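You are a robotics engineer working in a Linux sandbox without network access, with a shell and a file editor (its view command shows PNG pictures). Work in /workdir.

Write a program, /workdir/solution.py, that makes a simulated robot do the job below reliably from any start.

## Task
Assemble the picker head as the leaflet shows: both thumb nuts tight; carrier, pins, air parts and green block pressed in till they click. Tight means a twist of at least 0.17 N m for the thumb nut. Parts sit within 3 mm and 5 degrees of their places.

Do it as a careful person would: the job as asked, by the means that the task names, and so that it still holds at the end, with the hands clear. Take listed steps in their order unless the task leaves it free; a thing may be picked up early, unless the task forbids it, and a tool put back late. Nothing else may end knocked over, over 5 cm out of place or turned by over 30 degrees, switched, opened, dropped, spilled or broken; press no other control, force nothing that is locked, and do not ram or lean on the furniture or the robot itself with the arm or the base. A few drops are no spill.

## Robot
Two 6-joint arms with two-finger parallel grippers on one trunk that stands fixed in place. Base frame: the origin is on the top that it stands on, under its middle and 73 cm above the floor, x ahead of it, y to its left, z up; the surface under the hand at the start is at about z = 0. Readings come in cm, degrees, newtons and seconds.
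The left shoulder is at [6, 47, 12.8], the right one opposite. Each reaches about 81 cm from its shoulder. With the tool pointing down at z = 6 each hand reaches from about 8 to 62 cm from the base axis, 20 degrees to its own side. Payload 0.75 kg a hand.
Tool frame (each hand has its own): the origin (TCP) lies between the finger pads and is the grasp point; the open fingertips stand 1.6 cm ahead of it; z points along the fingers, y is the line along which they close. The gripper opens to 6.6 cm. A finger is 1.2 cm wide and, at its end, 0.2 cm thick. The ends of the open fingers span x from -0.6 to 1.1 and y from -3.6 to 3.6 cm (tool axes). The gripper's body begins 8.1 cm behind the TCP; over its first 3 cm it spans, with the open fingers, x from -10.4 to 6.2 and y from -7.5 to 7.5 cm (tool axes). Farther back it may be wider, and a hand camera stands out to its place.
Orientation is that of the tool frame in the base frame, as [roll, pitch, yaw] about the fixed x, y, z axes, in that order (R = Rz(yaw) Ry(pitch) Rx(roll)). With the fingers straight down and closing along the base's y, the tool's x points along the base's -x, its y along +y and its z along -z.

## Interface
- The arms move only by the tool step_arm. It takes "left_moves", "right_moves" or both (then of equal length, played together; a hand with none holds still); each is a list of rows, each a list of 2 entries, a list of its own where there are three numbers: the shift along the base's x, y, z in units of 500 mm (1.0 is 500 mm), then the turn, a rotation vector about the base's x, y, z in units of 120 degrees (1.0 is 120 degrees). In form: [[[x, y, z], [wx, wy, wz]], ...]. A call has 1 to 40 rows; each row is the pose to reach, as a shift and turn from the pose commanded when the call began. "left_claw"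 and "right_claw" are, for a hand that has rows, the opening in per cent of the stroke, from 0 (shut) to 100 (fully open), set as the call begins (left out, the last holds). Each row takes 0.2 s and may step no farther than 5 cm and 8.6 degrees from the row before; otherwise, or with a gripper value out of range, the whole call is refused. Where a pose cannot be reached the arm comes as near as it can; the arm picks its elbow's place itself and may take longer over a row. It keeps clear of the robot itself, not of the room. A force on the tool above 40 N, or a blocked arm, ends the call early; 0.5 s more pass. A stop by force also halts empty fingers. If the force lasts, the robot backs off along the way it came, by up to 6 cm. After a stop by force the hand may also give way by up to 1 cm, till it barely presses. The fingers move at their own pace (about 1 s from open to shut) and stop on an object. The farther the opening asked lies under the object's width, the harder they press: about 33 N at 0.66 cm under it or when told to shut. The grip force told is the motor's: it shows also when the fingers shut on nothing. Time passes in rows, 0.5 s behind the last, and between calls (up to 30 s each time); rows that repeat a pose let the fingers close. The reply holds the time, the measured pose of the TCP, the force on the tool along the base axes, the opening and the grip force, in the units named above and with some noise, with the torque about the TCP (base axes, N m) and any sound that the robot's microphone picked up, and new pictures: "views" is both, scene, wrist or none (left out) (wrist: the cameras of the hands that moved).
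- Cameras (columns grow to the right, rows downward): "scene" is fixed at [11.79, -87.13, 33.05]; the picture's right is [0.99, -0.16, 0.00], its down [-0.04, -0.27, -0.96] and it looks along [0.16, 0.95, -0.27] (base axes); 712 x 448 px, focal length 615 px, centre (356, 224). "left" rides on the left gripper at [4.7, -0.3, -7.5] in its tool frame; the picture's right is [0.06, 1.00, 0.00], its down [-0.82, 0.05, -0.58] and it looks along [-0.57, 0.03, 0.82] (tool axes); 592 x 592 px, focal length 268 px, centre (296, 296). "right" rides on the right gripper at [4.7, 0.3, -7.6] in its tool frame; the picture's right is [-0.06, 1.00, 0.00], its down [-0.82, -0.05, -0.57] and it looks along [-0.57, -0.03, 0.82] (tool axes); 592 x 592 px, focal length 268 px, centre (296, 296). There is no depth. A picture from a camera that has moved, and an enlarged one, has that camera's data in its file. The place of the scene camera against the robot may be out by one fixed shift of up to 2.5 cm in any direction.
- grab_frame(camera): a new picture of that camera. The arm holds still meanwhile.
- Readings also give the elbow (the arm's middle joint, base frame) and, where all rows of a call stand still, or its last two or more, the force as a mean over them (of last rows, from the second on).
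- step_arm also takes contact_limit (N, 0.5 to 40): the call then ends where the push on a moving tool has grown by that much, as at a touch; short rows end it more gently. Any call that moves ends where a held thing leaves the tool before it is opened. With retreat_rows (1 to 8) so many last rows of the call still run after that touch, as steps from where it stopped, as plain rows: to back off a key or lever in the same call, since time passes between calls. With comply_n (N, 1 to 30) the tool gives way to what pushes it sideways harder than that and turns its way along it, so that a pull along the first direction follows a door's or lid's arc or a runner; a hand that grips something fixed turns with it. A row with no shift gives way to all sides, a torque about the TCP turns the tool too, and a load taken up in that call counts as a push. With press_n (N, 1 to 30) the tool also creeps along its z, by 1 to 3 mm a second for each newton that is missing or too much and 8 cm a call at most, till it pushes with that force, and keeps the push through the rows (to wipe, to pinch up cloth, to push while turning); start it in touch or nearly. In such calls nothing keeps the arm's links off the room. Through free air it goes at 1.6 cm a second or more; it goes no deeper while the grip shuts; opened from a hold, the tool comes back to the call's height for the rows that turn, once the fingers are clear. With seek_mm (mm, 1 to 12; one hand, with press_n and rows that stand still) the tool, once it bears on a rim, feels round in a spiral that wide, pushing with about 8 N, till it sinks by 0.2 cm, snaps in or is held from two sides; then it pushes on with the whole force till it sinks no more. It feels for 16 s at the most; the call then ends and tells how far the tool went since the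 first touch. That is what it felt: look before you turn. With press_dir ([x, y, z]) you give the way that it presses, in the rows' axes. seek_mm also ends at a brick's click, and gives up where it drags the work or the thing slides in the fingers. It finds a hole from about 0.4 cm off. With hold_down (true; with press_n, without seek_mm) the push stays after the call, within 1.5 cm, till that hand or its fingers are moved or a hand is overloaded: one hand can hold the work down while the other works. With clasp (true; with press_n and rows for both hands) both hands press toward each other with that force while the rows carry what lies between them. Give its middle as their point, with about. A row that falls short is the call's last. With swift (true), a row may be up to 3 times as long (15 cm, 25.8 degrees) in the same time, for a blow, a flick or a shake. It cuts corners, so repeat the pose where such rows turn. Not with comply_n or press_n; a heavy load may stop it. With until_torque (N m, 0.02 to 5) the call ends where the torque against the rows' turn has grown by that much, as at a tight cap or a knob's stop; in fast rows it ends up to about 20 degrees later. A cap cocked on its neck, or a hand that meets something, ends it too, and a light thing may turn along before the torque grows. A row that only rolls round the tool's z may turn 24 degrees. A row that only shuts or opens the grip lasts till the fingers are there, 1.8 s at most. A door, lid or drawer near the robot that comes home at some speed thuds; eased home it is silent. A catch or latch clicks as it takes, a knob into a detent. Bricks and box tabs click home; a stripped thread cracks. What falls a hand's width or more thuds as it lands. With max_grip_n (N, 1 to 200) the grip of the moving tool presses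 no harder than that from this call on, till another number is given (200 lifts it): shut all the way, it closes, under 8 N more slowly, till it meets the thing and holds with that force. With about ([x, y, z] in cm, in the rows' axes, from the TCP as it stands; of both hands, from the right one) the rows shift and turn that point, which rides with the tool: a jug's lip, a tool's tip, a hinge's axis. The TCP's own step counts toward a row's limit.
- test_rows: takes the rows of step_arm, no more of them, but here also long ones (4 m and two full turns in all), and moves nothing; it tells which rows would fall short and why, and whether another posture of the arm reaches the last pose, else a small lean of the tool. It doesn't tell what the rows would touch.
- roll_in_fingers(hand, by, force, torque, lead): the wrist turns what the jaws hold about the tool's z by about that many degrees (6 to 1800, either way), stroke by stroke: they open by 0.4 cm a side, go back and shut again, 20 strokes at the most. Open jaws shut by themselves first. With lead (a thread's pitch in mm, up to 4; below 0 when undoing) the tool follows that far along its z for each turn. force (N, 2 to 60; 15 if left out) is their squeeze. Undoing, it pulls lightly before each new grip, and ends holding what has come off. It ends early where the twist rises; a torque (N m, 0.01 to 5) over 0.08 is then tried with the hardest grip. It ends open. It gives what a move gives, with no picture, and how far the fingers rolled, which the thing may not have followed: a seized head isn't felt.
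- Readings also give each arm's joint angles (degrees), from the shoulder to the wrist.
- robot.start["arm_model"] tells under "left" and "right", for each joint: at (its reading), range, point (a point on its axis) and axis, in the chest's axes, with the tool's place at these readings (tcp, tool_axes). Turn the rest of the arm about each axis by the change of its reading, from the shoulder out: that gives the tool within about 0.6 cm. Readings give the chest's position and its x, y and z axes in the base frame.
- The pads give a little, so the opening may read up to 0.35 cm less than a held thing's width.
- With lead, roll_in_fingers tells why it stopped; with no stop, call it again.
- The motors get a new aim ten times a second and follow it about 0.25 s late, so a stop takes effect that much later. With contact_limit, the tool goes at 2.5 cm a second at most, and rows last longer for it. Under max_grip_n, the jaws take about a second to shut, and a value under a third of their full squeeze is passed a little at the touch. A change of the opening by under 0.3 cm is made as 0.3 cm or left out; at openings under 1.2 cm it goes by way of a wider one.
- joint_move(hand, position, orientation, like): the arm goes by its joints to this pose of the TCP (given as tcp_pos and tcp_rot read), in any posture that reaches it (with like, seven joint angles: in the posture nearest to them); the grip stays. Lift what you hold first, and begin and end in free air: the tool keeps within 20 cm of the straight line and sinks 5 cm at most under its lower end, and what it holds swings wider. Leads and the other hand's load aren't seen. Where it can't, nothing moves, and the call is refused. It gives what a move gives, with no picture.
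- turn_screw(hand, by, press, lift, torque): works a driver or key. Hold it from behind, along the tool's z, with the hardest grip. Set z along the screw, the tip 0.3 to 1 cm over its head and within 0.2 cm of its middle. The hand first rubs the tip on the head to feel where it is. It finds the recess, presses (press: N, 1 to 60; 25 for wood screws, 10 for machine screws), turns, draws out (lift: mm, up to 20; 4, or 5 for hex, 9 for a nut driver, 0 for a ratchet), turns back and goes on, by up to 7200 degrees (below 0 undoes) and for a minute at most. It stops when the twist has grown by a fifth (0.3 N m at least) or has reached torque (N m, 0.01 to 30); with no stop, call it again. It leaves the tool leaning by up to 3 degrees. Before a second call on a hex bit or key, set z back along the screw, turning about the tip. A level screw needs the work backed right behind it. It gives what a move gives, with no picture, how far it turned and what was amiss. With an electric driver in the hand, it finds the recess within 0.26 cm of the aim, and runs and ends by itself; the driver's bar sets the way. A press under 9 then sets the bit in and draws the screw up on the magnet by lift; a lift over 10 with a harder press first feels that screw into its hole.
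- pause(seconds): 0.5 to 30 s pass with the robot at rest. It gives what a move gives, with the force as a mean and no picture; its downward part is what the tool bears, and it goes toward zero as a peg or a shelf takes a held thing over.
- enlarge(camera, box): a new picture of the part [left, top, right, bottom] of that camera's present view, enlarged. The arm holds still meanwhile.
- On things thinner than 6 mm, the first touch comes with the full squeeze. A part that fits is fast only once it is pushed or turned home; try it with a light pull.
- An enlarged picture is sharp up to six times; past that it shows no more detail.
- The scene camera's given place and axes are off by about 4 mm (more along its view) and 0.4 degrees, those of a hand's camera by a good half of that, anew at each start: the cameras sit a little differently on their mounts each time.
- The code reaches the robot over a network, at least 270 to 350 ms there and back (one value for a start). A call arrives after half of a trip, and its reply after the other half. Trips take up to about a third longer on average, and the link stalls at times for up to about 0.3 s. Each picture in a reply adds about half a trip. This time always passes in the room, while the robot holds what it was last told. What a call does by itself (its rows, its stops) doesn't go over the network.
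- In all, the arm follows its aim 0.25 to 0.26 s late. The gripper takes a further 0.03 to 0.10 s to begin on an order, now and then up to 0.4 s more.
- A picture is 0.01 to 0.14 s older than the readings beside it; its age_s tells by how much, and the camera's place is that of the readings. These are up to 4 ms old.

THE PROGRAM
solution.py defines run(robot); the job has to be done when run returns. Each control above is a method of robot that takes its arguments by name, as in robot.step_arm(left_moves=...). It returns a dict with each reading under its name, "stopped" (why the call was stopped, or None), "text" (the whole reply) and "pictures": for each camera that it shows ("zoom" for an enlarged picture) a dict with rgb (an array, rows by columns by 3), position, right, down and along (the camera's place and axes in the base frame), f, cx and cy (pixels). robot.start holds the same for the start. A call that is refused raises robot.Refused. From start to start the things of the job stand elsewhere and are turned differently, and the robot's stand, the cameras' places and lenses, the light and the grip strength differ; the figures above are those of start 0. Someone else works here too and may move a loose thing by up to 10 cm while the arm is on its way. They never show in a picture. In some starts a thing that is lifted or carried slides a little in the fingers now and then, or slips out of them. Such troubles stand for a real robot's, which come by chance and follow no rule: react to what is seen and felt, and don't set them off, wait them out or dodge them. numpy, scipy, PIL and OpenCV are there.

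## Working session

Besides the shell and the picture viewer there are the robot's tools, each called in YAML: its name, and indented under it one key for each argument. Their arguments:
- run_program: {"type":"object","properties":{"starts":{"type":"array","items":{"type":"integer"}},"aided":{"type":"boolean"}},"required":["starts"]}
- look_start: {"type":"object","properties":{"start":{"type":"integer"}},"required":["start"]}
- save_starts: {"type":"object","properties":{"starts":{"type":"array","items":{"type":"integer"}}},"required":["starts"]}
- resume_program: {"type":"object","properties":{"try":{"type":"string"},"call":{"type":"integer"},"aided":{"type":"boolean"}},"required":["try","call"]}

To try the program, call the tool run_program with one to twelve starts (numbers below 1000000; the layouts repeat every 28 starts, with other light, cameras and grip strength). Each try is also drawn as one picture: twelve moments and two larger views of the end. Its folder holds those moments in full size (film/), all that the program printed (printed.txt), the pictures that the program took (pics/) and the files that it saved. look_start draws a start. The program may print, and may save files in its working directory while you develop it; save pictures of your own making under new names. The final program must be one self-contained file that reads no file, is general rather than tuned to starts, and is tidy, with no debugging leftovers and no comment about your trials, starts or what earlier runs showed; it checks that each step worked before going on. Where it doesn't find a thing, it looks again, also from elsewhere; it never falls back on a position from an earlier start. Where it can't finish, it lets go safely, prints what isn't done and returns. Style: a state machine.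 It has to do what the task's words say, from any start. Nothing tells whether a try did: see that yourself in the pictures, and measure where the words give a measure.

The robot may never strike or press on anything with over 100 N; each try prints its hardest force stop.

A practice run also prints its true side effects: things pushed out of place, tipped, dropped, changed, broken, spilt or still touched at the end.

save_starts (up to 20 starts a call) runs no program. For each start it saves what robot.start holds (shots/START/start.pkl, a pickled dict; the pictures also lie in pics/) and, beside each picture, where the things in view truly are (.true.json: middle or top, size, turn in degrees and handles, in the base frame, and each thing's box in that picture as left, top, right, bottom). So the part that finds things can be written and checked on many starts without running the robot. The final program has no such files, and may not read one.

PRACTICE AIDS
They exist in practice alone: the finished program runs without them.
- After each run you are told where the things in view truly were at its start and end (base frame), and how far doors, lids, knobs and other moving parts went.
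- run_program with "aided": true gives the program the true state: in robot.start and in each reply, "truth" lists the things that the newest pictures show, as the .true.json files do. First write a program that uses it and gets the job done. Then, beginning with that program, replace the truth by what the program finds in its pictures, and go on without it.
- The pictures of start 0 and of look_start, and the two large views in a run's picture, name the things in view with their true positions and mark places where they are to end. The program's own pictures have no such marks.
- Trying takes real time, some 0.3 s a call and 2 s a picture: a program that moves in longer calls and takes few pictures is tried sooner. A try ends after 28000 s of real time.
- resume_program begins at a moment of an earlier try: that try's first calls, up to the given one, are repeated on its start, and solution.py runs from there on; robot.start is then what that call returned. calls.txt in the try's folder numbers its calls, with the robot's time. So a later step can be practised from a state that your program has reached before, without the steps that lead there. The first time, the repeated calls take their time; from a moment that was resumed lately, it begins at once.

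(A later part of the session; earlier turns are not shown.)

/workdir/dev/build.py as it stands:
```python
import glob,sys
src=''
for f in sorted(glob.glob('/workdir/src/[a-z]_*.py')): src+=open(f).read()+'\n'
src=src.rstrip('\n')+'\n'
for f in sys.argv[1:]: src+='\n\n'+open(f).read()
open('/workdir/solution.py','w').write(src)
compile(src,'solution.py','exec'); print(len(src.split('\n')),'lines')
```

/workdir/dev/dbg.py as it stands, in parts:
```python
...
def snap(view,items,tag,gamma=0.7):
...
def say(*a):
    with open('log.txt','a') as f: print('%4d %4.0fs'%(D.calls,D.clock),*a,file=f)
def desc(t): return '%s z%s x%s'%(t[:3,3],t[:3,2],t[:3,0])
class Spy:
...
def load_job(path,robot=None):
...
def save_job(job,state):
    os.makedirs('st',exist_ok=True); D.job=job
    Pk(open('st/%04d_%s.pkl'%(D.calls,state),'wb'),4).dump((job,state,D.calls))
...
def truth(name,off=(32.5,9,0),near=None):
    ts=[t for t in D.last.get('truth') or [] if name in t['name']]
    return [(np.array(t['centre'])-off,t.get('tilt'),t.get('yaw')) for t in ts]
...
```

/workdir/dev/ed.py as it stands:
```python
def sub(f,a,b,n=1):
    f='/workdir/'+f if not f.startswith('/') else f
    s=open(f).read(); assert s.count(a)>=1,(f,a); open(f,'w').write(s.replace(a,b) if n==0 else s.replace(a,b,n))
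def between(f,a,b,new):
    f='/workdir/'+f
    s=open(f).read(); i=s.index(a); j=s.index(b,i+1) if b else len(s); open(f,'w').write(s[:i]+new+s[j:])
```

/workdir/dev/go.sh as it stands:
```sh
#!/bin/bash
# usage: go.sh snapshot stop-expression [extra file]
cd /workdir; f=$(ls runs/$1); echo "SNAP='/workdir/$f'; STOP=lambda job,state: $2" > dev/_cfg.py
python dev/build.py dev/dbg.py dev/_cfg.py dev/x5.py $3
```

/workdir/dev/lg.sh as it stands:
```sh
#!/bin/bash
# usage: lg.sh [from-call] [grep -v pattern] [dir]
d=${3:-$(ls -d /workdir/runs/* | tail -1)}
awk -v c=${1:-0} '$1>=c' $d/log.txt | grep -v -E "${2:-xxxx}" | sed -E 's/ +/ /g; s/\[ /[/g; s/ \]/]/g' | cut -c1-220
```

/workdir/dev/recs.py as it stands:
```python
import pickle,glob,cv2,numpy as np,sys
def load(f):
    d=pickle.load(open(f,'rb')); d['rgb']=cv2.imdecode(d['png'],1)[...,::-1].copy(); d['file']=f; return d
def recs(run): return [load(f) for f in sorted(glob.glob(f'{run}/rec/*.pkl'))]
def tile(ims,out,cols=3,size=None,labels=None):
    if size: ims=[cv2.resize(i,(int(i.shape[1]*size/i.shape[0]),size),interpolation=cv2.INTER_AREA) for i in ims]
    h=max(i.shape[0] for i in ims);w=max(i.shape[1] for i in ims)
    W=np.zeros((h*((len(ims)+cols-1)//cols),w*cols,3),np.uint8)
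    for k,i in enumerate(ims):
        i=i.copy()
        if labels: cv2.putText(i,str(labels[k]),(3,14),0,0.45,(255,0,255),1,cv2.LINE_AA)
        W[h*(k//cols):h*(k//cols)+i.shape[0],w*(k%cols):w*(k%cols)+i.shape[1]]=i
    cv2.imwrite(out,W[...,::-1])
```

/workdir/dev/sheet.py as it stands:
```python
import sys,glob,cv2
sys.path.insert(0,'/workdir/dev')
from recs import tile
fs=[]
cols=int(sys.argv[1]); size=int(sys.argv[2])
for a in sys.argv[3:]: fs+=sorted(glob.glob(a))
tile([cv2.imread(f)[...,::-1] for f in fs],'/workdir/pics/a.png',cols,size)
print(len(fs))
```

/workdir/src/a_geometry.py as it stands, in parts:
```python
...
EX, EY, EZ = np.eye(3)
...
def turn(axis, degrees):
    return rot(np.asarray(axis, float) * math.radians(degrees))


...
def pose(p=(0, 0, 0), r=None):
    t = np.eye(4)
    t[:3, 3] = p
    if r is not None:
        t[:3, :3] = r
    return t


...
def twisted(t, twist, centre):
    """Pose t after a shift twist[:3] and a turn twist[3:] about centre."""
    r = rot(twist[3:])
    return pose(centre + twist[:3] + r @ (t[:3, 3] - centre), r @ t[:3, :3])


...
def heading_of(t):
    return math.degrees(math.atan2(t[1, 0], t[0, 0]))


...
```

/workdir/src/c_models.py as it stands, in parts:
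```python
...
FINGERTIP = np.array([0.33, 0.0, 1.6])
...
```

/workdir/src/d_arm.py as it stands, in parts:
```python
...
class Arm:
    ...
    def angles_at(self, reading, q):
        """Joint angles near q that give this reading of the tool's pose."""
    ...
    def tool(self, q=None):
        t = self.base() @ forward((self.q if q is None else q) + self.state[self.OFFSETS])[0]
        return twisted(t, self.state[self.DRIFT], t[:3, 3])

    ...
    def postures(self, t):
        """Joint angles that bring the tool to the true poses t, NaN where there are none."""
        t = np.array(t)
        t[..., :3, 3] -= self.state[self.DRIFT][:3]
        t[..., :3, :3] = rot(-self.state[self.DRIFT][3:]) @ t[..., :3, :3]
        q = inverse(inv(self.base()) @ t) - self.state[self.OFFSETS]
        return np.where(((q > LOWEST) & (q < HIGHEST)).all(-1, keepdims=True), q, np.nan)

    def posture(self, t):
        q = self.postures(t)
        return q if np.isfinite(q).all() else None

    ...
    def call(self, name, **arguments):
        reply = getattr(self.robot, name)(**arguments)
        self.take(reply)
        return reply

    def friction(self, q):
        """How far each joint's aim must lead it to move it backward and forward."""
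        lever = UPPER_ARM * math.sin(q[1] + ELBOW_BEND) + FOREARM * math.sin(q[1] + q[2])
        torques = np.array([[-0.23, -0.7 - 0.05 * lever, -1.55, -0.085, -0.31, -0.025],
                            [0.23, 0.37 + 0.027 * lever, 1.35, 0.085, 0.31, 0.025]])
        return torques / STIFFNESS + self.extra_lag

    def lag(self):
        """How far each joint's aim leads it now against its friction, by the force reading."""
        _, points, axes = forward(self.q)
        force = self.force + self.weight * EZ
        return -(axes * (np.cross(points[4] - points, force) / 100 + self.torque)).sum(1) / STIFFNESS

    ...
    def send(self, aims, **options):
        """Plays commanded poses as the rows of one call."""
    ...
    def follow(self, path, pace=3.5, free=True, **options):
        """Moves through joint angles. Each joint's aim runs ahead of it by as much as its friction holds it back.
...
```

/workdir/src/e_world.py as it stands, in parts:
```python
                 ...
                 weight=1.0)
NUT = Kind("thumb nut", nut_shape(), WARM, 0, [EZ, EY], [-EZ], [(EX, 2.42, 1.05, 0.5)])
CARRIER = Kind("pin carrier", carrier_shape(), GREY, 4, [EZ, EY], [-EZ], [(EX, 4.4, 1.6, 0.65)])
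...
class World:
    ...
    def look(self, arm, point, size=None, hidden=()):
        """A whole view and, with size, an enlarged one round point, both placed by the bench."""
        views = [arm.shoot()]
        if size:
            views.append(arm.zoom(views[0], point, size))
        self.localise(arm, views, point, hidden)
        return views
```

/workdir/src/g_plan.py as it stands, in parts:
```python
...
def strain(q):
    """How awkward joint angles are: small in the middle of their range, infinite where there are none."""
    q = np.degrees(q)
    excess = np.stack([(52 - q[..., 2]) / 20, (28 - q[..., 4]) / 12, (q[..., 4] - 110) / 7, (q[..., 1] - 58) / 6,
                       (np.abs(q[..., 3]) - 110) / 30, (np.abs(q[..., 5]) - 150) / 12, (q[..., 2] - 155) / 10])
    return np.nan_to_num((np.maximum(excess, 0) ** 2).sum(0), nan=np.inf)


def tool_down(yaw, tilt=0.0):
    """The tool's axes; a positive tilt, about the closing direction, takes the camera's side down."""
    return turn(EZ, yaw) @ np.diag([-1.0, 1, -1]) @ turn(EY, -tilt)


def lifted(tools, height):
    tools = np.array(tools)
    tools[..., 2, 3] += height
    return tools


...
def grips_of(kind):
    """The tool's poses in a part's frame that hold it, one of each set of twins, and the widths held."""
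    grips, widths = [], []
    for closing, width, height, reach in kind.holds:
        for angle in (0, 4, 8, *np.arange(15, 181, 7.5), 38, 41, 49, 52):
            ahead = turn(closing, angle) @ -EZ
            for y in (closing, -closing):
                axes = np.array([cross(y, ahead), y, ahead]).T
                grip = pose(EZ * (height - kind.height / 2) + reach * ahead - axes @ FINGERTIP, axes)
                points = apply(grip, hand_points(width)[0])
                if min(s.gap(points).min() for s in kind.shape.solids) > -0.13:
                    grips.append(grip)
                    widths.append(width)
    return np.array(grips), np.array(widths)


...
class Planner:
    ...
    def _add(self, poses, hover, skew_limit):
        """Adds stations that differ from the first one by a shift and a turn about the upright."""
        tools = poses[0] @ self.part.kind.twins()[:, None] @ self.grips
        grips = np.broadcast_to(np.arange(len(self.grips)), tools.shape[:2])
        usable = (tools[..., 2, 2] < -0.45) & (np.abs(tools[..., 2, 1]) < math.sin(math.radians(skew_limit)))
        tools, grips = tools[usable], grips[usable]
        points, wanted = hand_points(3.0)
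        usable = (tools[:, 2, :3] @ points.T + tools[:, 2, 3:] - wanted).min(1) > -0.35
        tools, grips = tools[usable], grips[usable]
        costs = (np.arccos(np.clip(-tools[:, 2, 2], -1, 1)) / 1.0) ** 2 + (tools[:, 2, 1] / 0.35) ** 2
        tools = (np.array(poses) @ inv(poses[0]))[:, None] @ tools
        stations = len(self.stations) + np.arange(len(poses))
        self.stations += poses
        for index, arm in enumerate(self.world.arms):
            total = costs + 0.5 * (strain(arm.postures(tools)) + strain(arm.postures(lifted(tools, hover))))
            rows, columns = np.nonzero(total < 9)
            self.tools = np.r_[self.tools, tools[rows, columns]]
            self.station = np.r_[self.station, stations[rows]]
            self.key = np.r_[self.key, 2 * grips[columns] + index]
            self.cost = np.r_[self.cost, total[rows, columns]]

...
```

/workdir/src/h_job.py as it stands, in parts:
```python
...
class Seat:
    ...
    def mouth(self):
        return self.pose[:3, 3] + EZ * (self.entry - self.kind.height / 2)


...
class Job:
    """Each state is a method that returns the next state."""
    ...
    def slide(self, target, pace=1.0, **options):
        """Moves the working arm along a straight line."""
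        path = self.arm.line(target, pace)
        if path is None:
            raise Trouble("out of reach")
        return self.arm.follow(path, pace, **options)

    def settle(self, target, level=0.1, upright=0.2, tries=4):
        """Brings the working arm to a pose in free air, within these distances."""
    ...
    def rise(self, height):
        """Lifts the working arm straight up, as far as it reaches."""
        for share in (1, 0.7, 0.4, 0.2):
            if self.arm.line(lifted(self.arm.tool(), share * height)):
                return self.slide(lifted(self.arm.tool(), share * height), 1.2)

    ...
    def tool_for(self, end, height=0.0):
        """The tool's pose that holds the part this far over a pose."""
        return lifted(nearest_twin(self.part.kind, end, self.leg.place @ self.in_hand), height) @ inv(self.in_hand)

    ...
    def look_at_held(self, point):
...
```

View /workdir/pics/a.png

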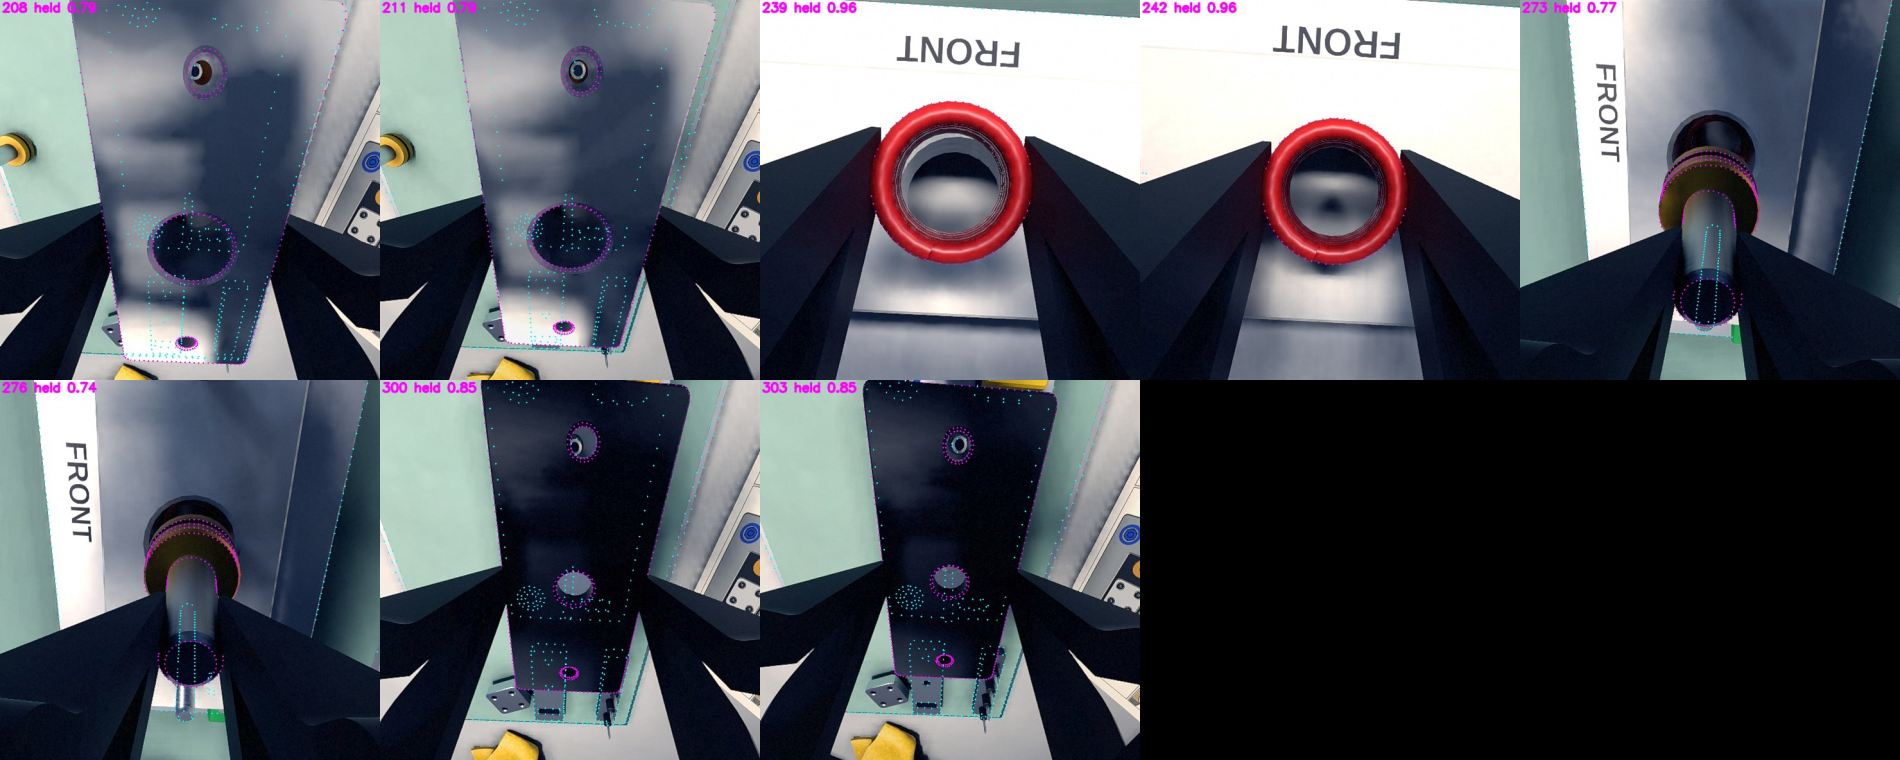

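```bash
cd /workdir && cat > t.py <<'E'
import sys; sys.path.insert(0,'dev')
from ed import *
sub('src/g_plan.py','''                grip = pose(EZ * (height - kind.height / 2) + reach * ahead - axes @ FINGERTIP, axes)
''','''                tip = FINGERTIP * (kind is not NUT, 1, 1)
                grip = pose(EZ * (height - kind.height / 2) + reach * ahead - axes @ tip, axes)
''')
sub('src/e_world.py','[(EX, 2.42, 1.05, 0.5)]','[(EX, 2.42, 1.05, 0.7)]')
sub('src/g_plan.py','''            total = costs + 0.5 * (strain(arm.postures(tools)) + strain(arm.postures(lifted(tools, hover))))
''','''            over = arm.postures(lifted(tools, hover))
            total = costs + 0.5 * (strain(arm.postures(tools)) + strain(over))
            if not stations[0]:
                total += 0.2 * np.minimum(np.nan_to_num(np.abs(over - arm.q).max(-1)), 1)
''')
E
python t.py; cat > dev/x7.py <<'E'
def insert(self):
    seat,arm=self.seat,self.arm
    self.settle(self.tool_for(seat.pose, seat.entry + 0.35), 0.08, 0.2, 5)
    for d in (0,0.2,0.4,0.6):
        self.slide(self.tool_for(seat.pose, seat.entry - d), 0.4, free=False)
        self.look_at_held(seat.mouth())
    save_job(self,'screw')
    for k in range(3):
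        r=arm.call('roll_in_fingers',hand=arm.hand,by=360,lead=2.0,torque=0.25)
        say('roll',r['text'].replace('\n',' / ')[:900])
        say('tool',desc(arm.tool()))
        v=self.world.look(arm,seat.mouth(),6); snap(v[-1],[],'roll'); say(truth('thumb nut'))
    return None
Job.insert=insert
E
dev/go.sh 026_start1/st/0313_choose.pkl "False" dev/x7.py
```

```text
1932 lines
```

resume_program:
  try: "026_start1"
  call: 313
  aided: true

```text
start 1: the program ran to its end; ended at 774 s after 40 calls; force stops 0; side effects: head nut is still touched; picture: runs/027_start1/film.png
truly, at the start (base frame, cm): insulating plate middle [37.8, 30.5, 2.0], turned -90.0 degrees; cylinder block middle [21.0, 30.5, 3.1], turned -90.0 degrees; return spring middle [7.3, 3.4, 1.1], turned 7.0 degrees; brass piston middle [18.1, 7.3, 3.5], turned 90.0 degrees; end plate middle [29.4, 30.5, 2.0], turned -90.0 degrees; code reader middle [47.2, -19.6, 1.2], turned 3.0 degrees; thumb nut middle [13.1, 20.8, 0.8], turned 100.0 degrees; thumb nut middle [16.5, -13.6, 1.6], turned -24.0 degrees; pin carrier middle [25.4, -13.8, 2.0], turned -65.0 degrees; gripper pin middle [38.5, -8.0, 3.6], turned -90.0 degrees; gripper pin middle [38.5, -11.0, 3.6], turned -90.0 degrees; gripper pin middle [38.5, -14.0, 3.6], turned -90.0 degrees; gripper pin middle [38.5, -17.0, 3.6], turned -90.0 degrees; air fitting middle [22.1, -20.9, 1.5], turned 137.0 degrees; air silencer middle [18.4, -21.6, 1.5], turned -160.0 degrees; terminal block middle [14.3, -2.6, 1.1], turned 180.0 degrees
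truly, at the end (base frame, cm): insulating plate middle [32.5, 9.1, 3.0], turned -90.0 degrees; cylinder block middle [32.5, 9.1, 5.7], turned -90.0 degrees; end plate middle [32.5, 9.1, 8.4], turned -90.0 degrees; code reader middle [35.1, 17.2, 4.0], turned 90.0 degrees; thumb nut middle [32.5, 4.5, 10.2], turned 40.0 degrees; thumb nut middle [16.5, -13.6, 1.6], turned -24.0 degrees; pin carrier middle [25.4, -13.8, 2.0], turned -65.0 degrees; gripper pin middle [38.5, -8.0, 3.6], turned -90.0 degrees; gripper pin middle [38.5, -11.0, 3.6], turned -90.0 degrees; gripper pin middle [38.5, -14.0, 3.6], turned -90.0 degrees; gripper pin middle [38.5, -17.0, 3.6], turned -90.0 degrees; air fitting middle [28.9, 16.8, 3.5], turned 123.0 degrees; air silencer middle [28.9, 1.2, 3.5], turned 65.0 degrees; terminal block middle [35.1, 0.9, 3.3], turned -90.0 degrees; head flange middle [32.5, 9.0, 5.5], turned -90.0 degrees; picker parts board middle [29.0, 9.0, 1.1], turned -90.0 degrees
```

```bash
cd /workdir && dev/lg.sh 313 'localise|grip ' | cut -c1-200; grep ' roll ' runs/027_start1/log.txt | tail -3; python dev/sheet.py 5 380 'runs/027_start1/dbg/*'
```

```text
 313 0s CHOOSE end plate
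 313 0s PLAN thumb nut
 313 0s leg thumb nut left cost 0.2 legs 1 pick [-19.4 11.8 1.95] z[0. 0. -1.] x[0.91 0.42 0.] open 3.9 place [0. -4.5 10.75] z[0. 0. -1.] x[0. 1. 0.] costs [0.19 0.] cpu 0.0
 313 0s APPROACH thumb nut
 316 627s recognise thumb nut 0.85 [-19.4 11.83 0.93] z[-0. 0. 1.] x[-0.16 0.99 -0.] cpu 0.5
 316 627s PLAN thumb nut
 316 627s leg thumb nut left cost 0.0 legs 1 pick [-19.4 11.83 2.08] z[0. -0. -1.] x[0.91 0.41 0.] open 3.9 place [0. -4.5 10.75] z[0. 0. -1.] x[0. 1. 0.] costs [0. 0.] cpu 0.0
 316 627s GRASP thumb nut
 318 633s slide [-19.4 11.83 4.08] err [-0.1 -0. 0.23 -0.38 0.22 -0.6] F [0. 1. -0.] TRUE-est [-0. -0.03 -0.13] tilt 0 yaw 100.0
 319 635s slide [-19.4 11.83 2.78] err [-0.05 0.17 0.07 -0.03 -0.06 -0.2] F [-0. 2. -4.] TRUE-est [-0. -0.03 -0.13] tilt 0 yaw 100.0
 320 637s slide [-19.4 11.83 2.78] err [0.01 0.08 -0. 0.15 0.03 0.] F [-1. 4. -2.] TRUE-est [-0. -0.03 -0.13] tilt 0 yaw 100.0
 321 638s slide [-19.4 11.83 2.08] err [0.03 -0.1 0.05 0.18 -0.03 -0.04] F [-2. 3. -3.] TRUE-est [-0. -0.03 -0.13] tilt 0 yaw 100.0
 323 643s slide [-19.35 11.68 6.15] err [0.05 0.06 -0.06 -0.11 -0.07 0.17] F [-1. 3. -5.] TRUE-est [-0.02 -0.04 -0.17] tilt 0 yaw 99.0
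 323 643s CARRY thumb nut
 326 648s held 0.68 change [-0.03 -0. -0. -0.14 0.36 -0.44] cpu 0.3
 326 648s miss [-0.22 -0. 3.88 0.95 -0.36 0.] TRUE-est [0.02 0. -0.08] tilt 1 yaw 165.0
 326 648s ALIGN thumb nut
 327 651s slide [0. -4.48 12.92] err [0.03 0.03 -0.01 0.17 -0.16 -0.07] F [2. -5. 1.] TRUE-est [-0.04 -0.03 -0.09] tilt 0 yaw 165.0
 329 651s held 0.67 change [-0. 0. 0. 0.21 -0.13 -6.15] cpu 0.2
 329 651s miss [0.03 0.05 2.1 0.03 0.13 -0.] TRUE-est [-0.03 -0.05 -0.1] tilt 0 yaw 165.0
 329 651s INSERT thumb nut
 330 654s slide [-0. -4.48 12.47] err [0.02 0.09 -0.02 0.12 0.23 -0.] F [-2. 2. -2.] TRUE-est [-0.01 0.01 -0.13] tilt 0 yaw 165.0
 331 656s slide [-0. -4.48 12.47] err [0.06 -0.06 -0.01 -0.17 -0.17 -0.22] F [4. -7. 2.] TRUE-est [0.03 -0.04 -0.14] tilt 1 yaw 165.0
 332 658s slide [-0. -4.48 12.47] err [0.06 -0.05 0. -0.17 -0.17 -0.22] F [-1. 3. -3.] TRUE-est [-0.06 -0.05 -0.15] tilt 1 yaw 165.0
 333 660s slide [-0. -4.48 12.12] err [0.04 -0.08 -0.03 0.11 -0.07 0.28] F [4. -4. 9.] TRUE-est [-0.05 -0.02 -0.07] tilt 1 yaw 165.0
 335 660s held 0.64 change [-0. 0. 0. -0.11 -0.17 -0.59] cpu 0.2
 335 660s miss [0.05 -0.06 1.25 -0.05 -0.2 0.] TRUE-est [-0.05 -0.04 -0.15] tilt 1 yaw 165.0
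 336 663s slide [-0. -4.48 11.92] err [0.04 -0.02 0.12 -0.05 -0.1 0.24] F [2. -2. 3.] TRUE-est [-0.04 -0.07 -0.12] tilt 0 yaw 165.0
 338 663s held 0.65 change [-0. -0. 0.01 0.04 -0.13 0.69] cpu 0.3
 338 663s miss [0.04 -0.03 1.22 -0.21 -0.05 -0.] TRUE-est [-0.04 -0.07 -0.12] tilt 0 yaw 165.0
 339 666s slide [-0. -4.48 11.73] err [0.02 0.02 -0.22 0.39 0.16 0.26] F [1. 1. 9.] TRUE-est [-0.02 -0.03 -0.08] tilt 0 yaw 165.0
 341 666s held 0.65 change [0.02 0. -0.01 -0.16 -0.34 -0.15] cpu 0.3
 341 666s miss [0.01 0.05 0.69 0.06 -0. 0.] TRUE-est [-0.01 -0.05 -0.09] tilt 0 yaw 165.0
 342 670s slide [-0. -4.5 11.52] err [0.02 0.01 0.1 -0.03 -0. -0.06] F [-10. 15. -7.] TRUE-est [-0.02 -0.01 -0.1] tilt 0 yaw 165.0
 344 670s held 0.65 change [0.01 0. -0.01 0.2 -0.01 -0.2] cpu 0.3
 344 670s miss [0.02 0.01 0.82 -0.04 0.19 -0.] TRUE-est [-0.02 -0.01 -0.12] tilt 0 yaw 165.0
 345 712s ! roll_in_fingers the force on the tool changed by as much as was asked; the commanded pose is now the measured one | stopped: the force on the tool changed by as much as was asked; the comm
 345 712s roll clock: 712.3 / left_tcp_pos: [32.52, 4.69, 11.24] / left_tcp_rot: [179.8, 1.3, -11.6] / left_wrist_force: [-1.4, 2.1, -1.5] / left_wrist_torque: [-0.13, -0.15, 0.0] / left_opening: 6.59
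 345 712s tool [-0.04 -4.76 11.28] z[0.02 0.01 -1.] x[0.97 -0.23 0.02]
 347 712s [(array([0. , -4.5, 10.2]), 0, 45.0), (array([-16. , -22.6, 1.6]), 0, -24.0)]
 348 743s ! roll_in_fingers the arm has no room for the strokes | fingers rolled: 3.0 / strokes: 3 / stopped: the arm has no room for the strokes
 348 743s roll clock: 743.3 / left_tcp_pos: [32.48, 4.96, 11.2] / left_tcp_rot: [179.8, 1.3, -53.0] / left_wrist_force: [8.8, -12.4, 8.2] / left_wrist_torque: [0.17, 0.3, 0.03] / left_opening: 2.4 / l
 348 743s tool [-0.04 -4.49 11.23] z[0.03 0.02 -1.] x[0.58 -0.82 -0.]
 350 743s [(array([0. , -4.5, 10.2]), 0, 43.0), (array([-16. , -22.6, 1.6]), 0, -24.0)]
 351 773s ! roll_in_fingers the arm has no room for the strokes | fingers rolled: 3.0 / strokes: 3 / stopped: the arm has no room for the strokes
 351 773s roll clock: 773.2 / left_tcp_pos: [32.35, 5.13, 11.19] / left_tcp_rot: [-179.6, 1.8, -42.5] / left_wrist_force: [8.7, -12.1, 5.8] / left_wrist_torque: [0.21, 0.18, 0.05] / left_opening: 2.43
 351 773s tool [-0.15 -4.35 11.23] z[0.02 0.03 -1.] x[0.72 -0.7 -0.]
 353 773s [(array([0. , -4.5, 10.2]), 0, 40.0), (array([-16. , -22.6, 1.6]), 0, -24.0)]
 345  712s roll clock: 712.3 / left_tcp_pos: [32.52, 4.69, 11.24] / left_tcp_rot: [179.8, 1.3, -11.6] / left_wrist_force: [-1.4, 2.1, -1.5] / left_wrist_torque: [-0.13, -0.15, 0.0] / left_opening: 6.59 / left_gripper_force: 0.2 / left_joint angles: [57.5, 30.9, 0.0, 67.4, 1.1, 82.5, -134.3] / left_elbow: [17.0, 29.71, 35.49] / right_tcp_pos: [26.92, -47.02, 22.62] / right_tcp_rot: [178.5, -0.1, -179.5] / right_wrist_force: [-0.4, -0.5, -0.1] / right_wrist_torque: [0.01, -0.02, 0.03] / right_opening: 3.73 / right_gripper_force: 0.0 / right_joint angles: [-1.5, -28.4, 0.0, 117.3, 1.5, 91.3, -2.0] / right_elbow: [-2.99, -46.82,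 42.0] / chest position: [-0.0, 0.0, 12.81] / chest axes: [[1.0, 0.0, 0.0], [0.0, 1.0, 0.0], [0.0, 0.0, 1.0]] / stopped: the force on the tool changed by as much as was asked; the commanded pose is now the measured one / fingers rolled: 120.0 / strokes: 2
 348  743s roll clock: 743.3 / left_tcp_pos: [32.48, 4.96, 11.2] / left_tcp_rot: [179.8, 1.3, -53.0] / left_wrist_force: [8.8, -12.4, 8.2] / left_wrist_torque: [0.17, 0.3, 0.03] / left_opening: 2.4 / left_gripper_force: 13.1 / left_joint angles: [57.7, 30.8, 0.0, 67.6, 0.3, 82.9, -175.4] / left_elbow: [16.91, 29.7, 35.5] / right_tcp_pos: [26.92, -47.02, 22.62] / right_tcp_rot: [178.5, -0.1, -179.5] / right_wrist_force: [0.0, -0.5, -1.0] / right_wrist_torque: [-0.02, -0.01, -0.02] / right_opening: 3.73 / right_gripper_force: 0.0 / right_joint angles: [-1.5, -28.4, 0.0, 117.3, 1.5, 91.3, -2.0] / right_elbow: [-2.99, -46.82, 42.0] / chest position: [-0.0, 0.0, 12.81] / chest axes: [[1.0, 0.0, 0.0001], [0.0, 1.0, 0.0], [-0.0001, 0.0, 1.0]] / fingers rolled: 3.0 / strokes: 3 / stopped: the arm has no room for the strokes
 351  773s roll clock: 773.2 / left_tcp_pos: [32.35, 5.13, 11.19] / left_tcp_rot: [-179.6, 1.8, -42.5] / left_wrist_force: [8.7, -12.1, 5.8] / left_wrist_torque: [0.21, 0.18, 0.05] / left_opening: 2.43 / left_gripper_force: 12.8 / left_joint angles: [57.8, 30.7, 0.0, 67.8, 0.1, 83.4, -164.7] / left_elbow: [16.89, 29.71, 35.6] / right_tcp_pos: [26.92, -47.02, 22.62] / right_tcp_rot: [178.5, -0.1, -179.5] / right_wrist_force: [-0.1, -0.4, 0.5] / right_wrist_torque: [-0.03, 0.02, 0.0] / right_opening: 3.73 / right_gripper_force: 0.0 / right_joint angles: [-1.5, -28.4, 0.0, 117.3, 1.5, 91.3, -2.0] / right_elbow: [-2.99, -46.82, 42.0] / chest position: [-0.0, 0.0, 12.81] / chest axes: [[1.0, 0.0, 0.0], [0.0, 1.0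, 0.0], [0.0, 0.0, 1.0]] / fingers rolled: 3.0 / strokes: 3 / stopped: the arm has no room for the strokes
10
```

View /workdir/pics/a.png

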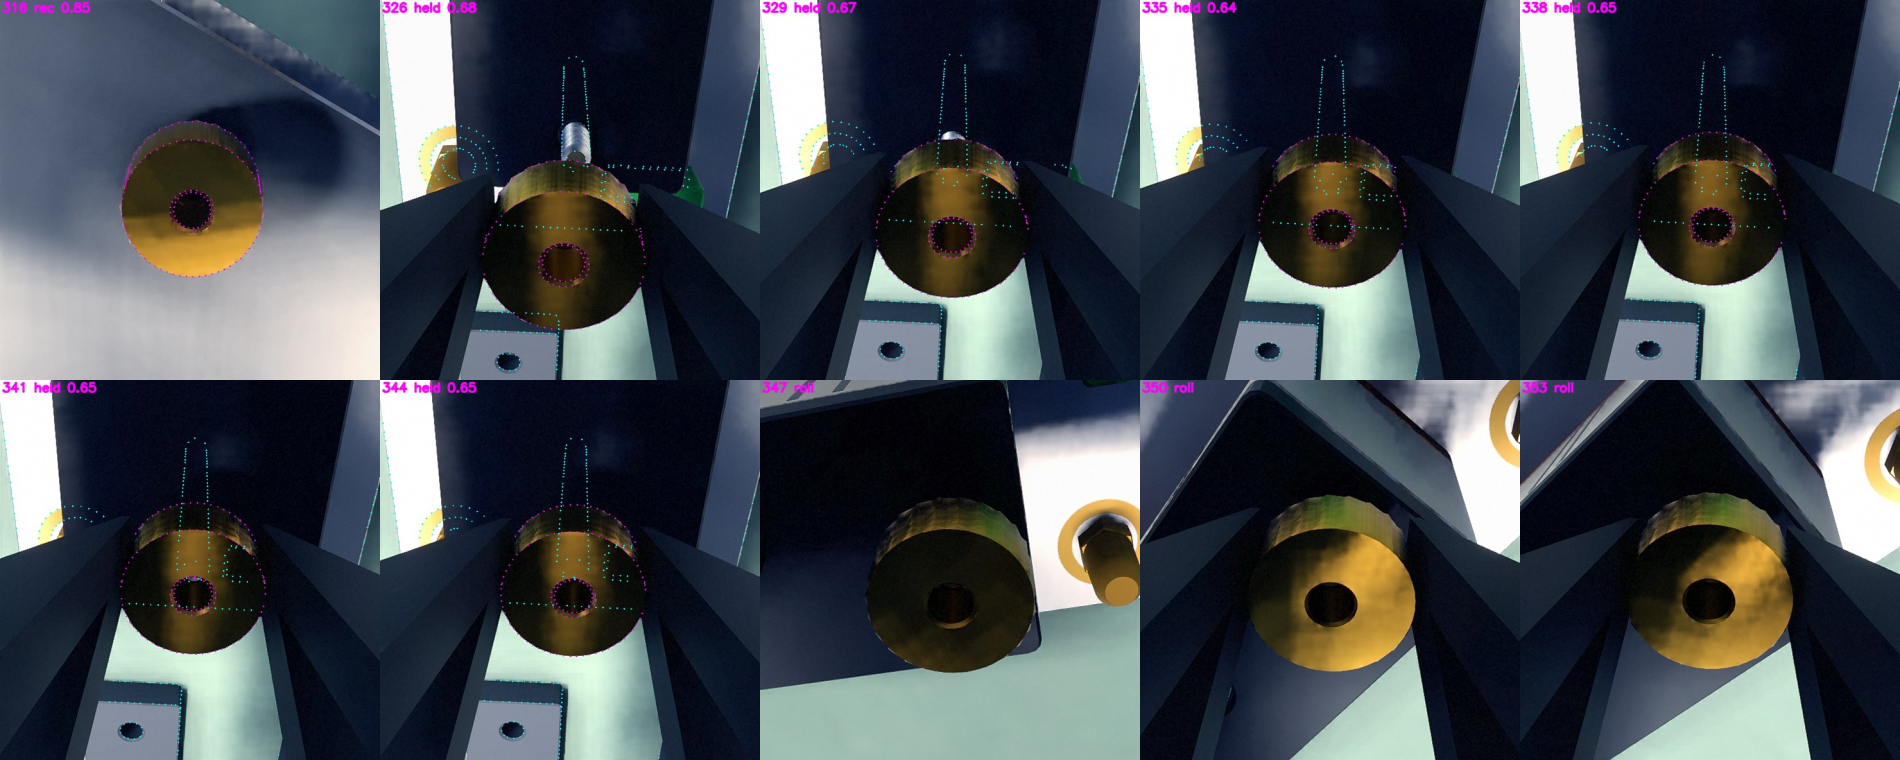

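```bash
cd /workdir && cat > dev/x7.py <<'E'
def run(robot):
    job,_=load_job('/workdir/runs/027_start1/st/0344_screw.pkl',Spy(robot)); self=job
    seat,arm=self.seat,self.arm; axis=seat.pose[:3,3]
    def nut(): return [t for t in truth('thumb nut') if t[0][2]>5]
    def roll(tool,deg_,sink=0,**o):
        n=math.ceil(abs(deg_)/8)
        path=[arm.posture(twisted(tool,np.r_[0,0,-sink*(k+1)/n,0,0,math.radians(deg_*(k+1)/n)],axis)) for k in range(n)]
        r=arm.follow(path,free=False,**o)
        say('roll',deg_,'q6 %.0f'%np.degrees(arm.q[5]),arm.tool()[:3,3],'F',arm.force.round(),'T',arm.torque,'grip',r[arm.hand+'_gripper_force'],arm.opening,nut())
        return r
    say(np.degrees(arm.q))
    base=pose((0,-4.5,arm.tool()[2,3]-0.1),tool_down(heading_of(arm.tool())+180))
    q6=np.degrees(arm.q[5]); say(desc(base),desc(arm.tool()))
    span=160-q6
    arm.grip(0,2,max_grip_n=10)
    r=roll(base,-span,0.05,until_torque=0.15)
    for k in range(14):
        arm.grip(3.3,1)
        base=pose((0,-4.5,11.2-0.03*k),tool_down(heading_of(arm.tool())+180))
        roll(base,np.degrees(arm.q[5])+110)
        base=pose((0,-4.5,11.2-0.03*k),tool_down(heading_of(arm.tool())+180))
        self.settle(base,0.15,0.15,2)
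        arm.grip(0,1)
        r=roll(base,-270,0.05,until_torque=0.15)
        if r['stopped']: break
    save_job(self,'tight')
    v=self.world.look(arm,seat.mouth(),6); snap(v[-1],[],'roll')
E
python dev/build.py dev/dbg.py dev/x7.py
```

```text
1930 lines
```

resume_program:
  try: "027_start1"
  call: 344
  aided: true

```text
start 1: the program ran to its end; ended at 879 s after 49 calls; force stops 1, the hardest at 40 N; side effects: head nut is still touched; picture: runs/028_start1/film.png
truly, at the start (base frame, cm): insulating plate middle [37.8, 30.5, 2.0], turned -90.0 degrees; cylinder block middle [21.0, 30.5, 3.1], turned -90.0 degrees; return spring middle [7.3, 3.4, 1.1], turned 7.0 degrees; brass piston middle [18.1, 7.3, 3.5], turned 90.0 degrees; end plate middle [29.4, 30.5, 2.0], turned -90.0 degrees; code reader middle [47.2, -19.6, 1.2], turned 3.0 degrees; thumb nut middle [13.1, 20.8, 0.8], turned 100.0 degrees; thumb nut middle [16.5, -13.6, 1.6], turned -24.0 degrees; pin carrier middle [25.4, -13.8, 2.0], turned -65.0 degrees; gripper pin middle [38.5, -8.0, 3.6], turned -90.0 degrees; gripper pin middle [38.5, -11.0, 3.6], turned -90.0 degrees; gripper pin middle [38.5, -14.0, 3.6], turned -90.0 degrees; gripper pin middle [38.5, -17.0, 3.6], turned -90.0 degrees; air fitting middle [22.1, -20.9, 1.5], turned 137.0 degrees; air silencer middle [18.4, -21.6, 1.5], turned -160.0 degrees; terminal block middle [14.3, -2.6, 1.1], turned 180.0 degrees
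truly, at the end (base frame, cm): insulating plate middle [32.4, 9.1, 3.0], turned -90.0 degrees; cylinder block middle [32.4, 9.1, 5.7], turned -90.0 degrees; end plate middle [32.4, 9.1, 8.4], turned -90.0 degrees; code reader middle [35.1, 17.2, 4.0], turned 90.0 degrees; thumb nut middle [32.4, 4.5, 9.6], turned 156.0 degrees; thumb nut middle [16.5, -13.6, 1.6], turned -24.0 degrees; pin carrier middle [25.4, -13.8, 2.0], turned -65.0 degrees; gripper pin middle [38.5, -8.0, 3.6], turned -90.0 degrees; gripper pin middle [38.5, -11.0, 3.6], turned -90.0 degrees; gripper pin middle [38.5, -14.0, 3.6], turned -90.0 degrees; gripper pin middle [38.5, -17.0, 3.6], turned -90.0 degrees; air fitting middle [28.9, 16.8, 3.5], turned 123.0 degrees; air silencer middle [28.8, 1.2, 3.5], turned 65.0 degrees; terminal block middle [35.1, 0.9, 3.3], turned -90.0 degrees; head flange middle [32.5, 9.0, 5.5], turned -90.0 degrees; picker parts board middle [29.0, 9.0, 1.1], turned -90.0 degrees
```

```bash
cd /workdir && dev/lg.sh 344 'localise|grip [0-9.]* ->' | cut -c1-200
```

```text
 344 0s [-56.91 30.98 66.5 -2.04 84. 31.62]
 344 0s [0. -4.5 11.53] z[0. 0. -1.] x[0. 1. 0.] [0.02 -4.49 11.63] z[-0. 0.01 -1.] x[0. 1. 0.01]
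 346 677s roll -128.37750708605927 q6 160 [0.04 -4.51 11.51] F [-11. 16. -11.] T [-0.28 -0.14 0.07] grip 11.7 2.38 [(array([0. , -4.5, 10.2]), 0, 38.0)]
 348 688s roll 270.37745864716885 q6 -111 [-0.07 -4.48 11.87] F [-11. 17. -5.] T [-0.21 -0.26 -0.01] grip 0.1 3.38 [(array([0. , -4.5, 10.2]), 0, 37.0)]
 349 690s slide [0. -4.5 11.2] err [-0.02 0.01 0.7 1.78 0.18 0.01] F [-10. 14. -4.] TRUE-est [0.02 -0.05 -0.49] tilt 0 yaw 37.0
 350 692s slide [0. -4.5 11.2] err [-0.03 -0.22 -0.06 -0.12 0. -0.] F [4. -6. 1.] TRUE-est [0.04 0.22 0.27] tilt 0 yaw 37.0
 352 703s roll -270 q6 159 [0.25 -4.71 11.35] F [9. -13. 2.] T [0.25 0.02 0.02] grip 9.3 2.38 [(array([0. , -4.5, 10.1]), 0, 132.0)]
 354 714s roll 268.91407392765177 q6 -109 [0.04 -4.49 10.55] F [5. -7. -2.] T [-0.21 -0.07 -0.03] grip 0.1 3.27 [(array([0. , -4.5, 10.1]), 0, 132.0)]
 355 716s slide [0. -4.5 11.17] err [-0.16 -0.07 0.14 -0.07 0.01 -0.17] F [-4. 6. -4.] TRUE-est [0.17 0.06 -0.] tilt 0 yaw 132.0
 356 718s slide [0. -4.5 11.17] err [0.09 0. -0.36 0.2 0.19 -0.19] F [3. -6. 0.] TRUE-est [-0.08 -0.01 0.5] tilt 0 yaw 132.0
 358 730s roll -270 q6 160 [0.16 -4.65 11.2] F [10. -15. 6.] T [0.27 0.14 0.07] grip 8.8 2.4 [(array([0. , -4.5, 10.]), 0, -140.0)]
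 360 740s roll 270.3923314199311 q6 -109 [0.15 -4.48 10.55] F [12. -17. 1.] T [0.24 0.25 -0.05] grip 0.1 3.29 [(array([0. , -4.5, 10.]), 0, -140.0)]
 361 742s slide [0. -4.5 11.14] err [0.06 0.07 0.1 -0.05 -0.13 -0.07] F [7. -10. 3.] TRUE-est [-0.06 -0.08 -0.03] tilt 0 yaw -140.0
 363 756s roll -270 q6 159 [0.06 -4.59 11.07] F [9. -13. 8.] T [0.28 0.29 0.08] grip 7.7 2.38 [(array([0. , -4.5, 9.9]), 0, -52.0)]
 365 765s roll 269.7855724037305 q6 -109 [-0.04 -4.72 10.53] F [5. -8. -2.] T [-0.31 -0.08 -0.01] grip 0.0 3.27 [(array([0. , -4.5, 9.9]), 0, -52.0)]
 366 767s slide [0. -4.5 11.11] err [-0.07 -0.15 -0.22 0.19 0.19 0.21] F [4. -6. -0.] TRUE-est [0.08 0.14 0.22] tilt 0 yaw -52.0
 367 769s slide [0. -4.5 11.11] err [0.09 0.15 0.02 -0.11 -0.06 -0.19] F [1. -3. -0.] TRUE-est [-0.09 -0.15 -0.01] tilt 0 yaw -52.0
 369 781s roll -270 q6 160 [0.07 -4.58 11.15] F [4. -6. 3.] T [-0.02 0.26 0.11] grip 8.7 2.38 [(array([0. , -4.5, 9.9]), 0, 38.0)]
 371 790s roll 270.1754387591784 q6 -109 [0.08 -4.63 10.53] F [9. -14. 1.] T [0.09 0.19 -0.02] grip 0.1 3.27 [(array([0. , -4.5, 9.9]), 0, 38.0)]
 372 792s slide [0. -4.5 11.08] err [0.05 0.06 0.05 0.21 0.05 0.02] F [-7. 9. -5.] TRUE-est [-0.04 -0.07 -0.02] tilt 0 yaw 38.0
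 374 803s roll -270 q6 160 [0.01 -4.53 11.1] F [6. -10. 7.] T [0.29 0.36 0.08] grip 8.8 2.38 [(array([0. , -4.5, 9.8]), 0, 127.0)]
 376 813s roll 269.8568080608686 q6 -109 [0.01 -4.64 10.52] F [7. -10. -0.] T [-0.26 -0.03 -0.03] grip 0.0 3.27 [(array([0. , -4.5, 9.8]), 0, 127.0)]
 377 815s slide [0. -4.5 11.05] err [-0.05 -0.05 -0.07 -0.14 -0.21 0.41] F [9. -13. 3.] TRUE-est [0.05 0.05 0.03] tilt 0 yaw 127.0
 379 828s roll -270 q6 160 [0.09 -4.58 10.97] F [7. -12. 7.] T [0.29 0.31 0.08] grip 8.9 2.38 [(array([0. , -4.5, 9.7]), 0, -143.0)]
 381 838s roll 270.4447311211975 q6 -109 [0.19 -4.81 10.53] F [10. -16. 1.] T [0.02 0.11 -0.04] grip 0.0 3.27 [(array([0. , -4.5, 9.7]), 0, -143.0)]
 382 839s slide [0. -4.5 11.02] err [0.12 -0.18 0.07 -0.22 -0.01 0.01] F [5. -9. 2.] TRUE-est [-0.11 0.18 -0.18] tilt 0 yaw -143.0
 383 841s slide [0. -4.5 11.02] err [-0.02 -0.07 0.36 -0.26 -0.23 -0.18] F [-1. 1. -1.] TRUE-est [0.02 0.07 -0.47] tilt 0 yaw -143.0
 385 852s roll -270 q6 160 [0.06 -4.57 11.33] F [8. -12. 9.] T [0.29 0.22 0.06] grip 9.0 2.38 [(array([0. , -4.5, 9.6]), 0, -52.0)]
 387 862s roll 269.7567295134098 q6 -109 [0.04 -4.61 10.51] F [8. -14. 1.] T [-0.13 0.02 -0.02] grip 0.0 3.27 [(array([0. , -4.5, 9.6]), 0, -52.0)]
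 388 864s slide [0. -4.5 10.99] err [-0.02 0.01 0.28 -0.2 -0.14 0.13] F [1. -0. -0.] TRUE-est [0.02 -0.01 -0.46] tilt 0 yaw -52.0
 389 866s slide [0. -4.5 10.99] err [0.15 0.14 0.24 -0.19 -0.14 0.13] F [2. -3. 1.] TRUE-est [-0.15 -0.14 -0.42] tilt 0 yaw -52.0
 391 878s ! step_arm stopped in row 33 (left hand): the force on the tool passed its limit at 40 N (the readings are from after the stop); the commanded pose is now the measured one | stops so far: 1,
 391 878s roll -270 q6 141 [1.18 -5. 11.25] F [-0. -0. 0.] T [-0.01 -0.02 -0.03] grip 7.4 1.35 [(array([-0.1, -4.5, 9.6]), 0, 156.0)]
```

```bash
cd /workdir && cat > dev/x7.py <<'E'
def run(robot):
    job,_=load_job('/workdir/runs/027_start1/st/0344_screw.pkl',Spy(robot)); self=job
    seat,arm=self.seat,self.arm
    arm.grip(3.5,2); self.rise(3)
    def show(tag):
        qa=arm.angles_at(arm.aim,arm.q)
        say(tag,'q',np.degrees(arm.q),'rec-q',np.degrees(qa-arm.q),'lag',np.degrees(arm.lag()),'z %.2f'%arm.tool()[2,3])
    show('start')
    say('band',np.degrees(arm.friction(arm.q)).tolist())
    for d in [40]*3+[-45]*6+[45]*6+[-135,-135,135,135]:
        a=arm.aim; n=math.ceil(abs(d)/8)
        arm.send([a@pose(r=turn(EZ,d*(k+1)/n)) for k in range(n)]+[a@pose(r=turn(EZ,d))]*3); show(d)
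E
python dev/build.py dev/dbg.py dev/x7.py
```

```text
1915 lines
```

resume_program:
  try: "027_start1"
  call: 344

```text
start 1: the program ran to its end; ended at 734 s after 21 calls; force stops 0; side effects: none; picture: runs/029_start1/film.png
truly, at the start (base frame, cm): insulating plate middle [37.8, 30.5, 2.0], turned -90.0 degrees; cylinder block middle [21.0, 30.5, 3.1], turned -90.0 degrees; return spring middle [7.3, 3.4, 1.1], turned 7.0 degrees; brass piston middle [18.1, 7.3, 3.5], turned 90.0 degrees; end plate middle [29.4, 30.5, 2.0], turned -90.0 degrees; code reader middle [47.2, -19.6, 1.2], turned 3.0 degrees; thumb nut middle [13.1, 20.8, 0.8], turned 100.0 degrees; thumb nut middle [16.5, -13.6, 1.6], turned -24.0 degrees; pin carrier middle [25.4, -13.8, 2.0], turned -65.0 degrees; gripper pin middle [38.5, -8.0, 3.6], turned -90.0 degrees; gripper pin middle [38.5, -11.0, 3.6], turned -90.0 degrees; gripper pin middle [38.5, -14.0, 3.6], turned -90.0 degrees; gripper pin middle [38.5, -17.0, 3.6], turned -90.0 degrees; air fitting middle [22.1, -20.9, 1.5], turned 137.0 degrees; air silencer middle [18.4, -21.6, 1.5], turned -160.0 degrees; terminal block middle [14.3, -2.6, 1.1], turned 180.0 degrees
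truly, at the end (base frame, cm): insulating plate middle [32.5, 9.1, 3.0], turned -90.0 degrees; cylinder block middle [32.5, 9.1, 5.7], turned -90.0 degrees; brass piston middle [32.4, 9.1, 9.1], turned -19.0 degrees; end plate middle [32.5, 9.0, 8.4], turned -90.0 degrees; code reader middle [35.1, 17.2, 4.0], turned 90.0 degrees; thumb nut middle [32.5, 4.5, 10.2], turned 165.0 degrees; thumb nut middle [16.5, -13.6, 1.6], turned -24.0 degrees; pin carrier middle [25.4, -13.8, 2.0], turned -65.0 degrees; gripper pin middle [38.5, -8.0, 3.6], turned -90.0 degrees; gripper pin middle [38.5, -11.0, 3.6], turned -90.0 degrees; gripper pin middle [38.5, -14.0, 3.6], turned -90.0 degrees; gripper pin middle [38.5, -17.0, 3.6], turned -90.0 degrees; air fitting middle [28.9, 16.8, 3.5], turned 123.0 degrees; air silencer middle [28.9, 1.2, 3.5], turned 65.0 degrees; terminal block middle [35.1, 0.9, 3.3], turned -90.0 degrees; head flange middle [32.5, 9.0, 5.5], turned -90.0 degrees
```

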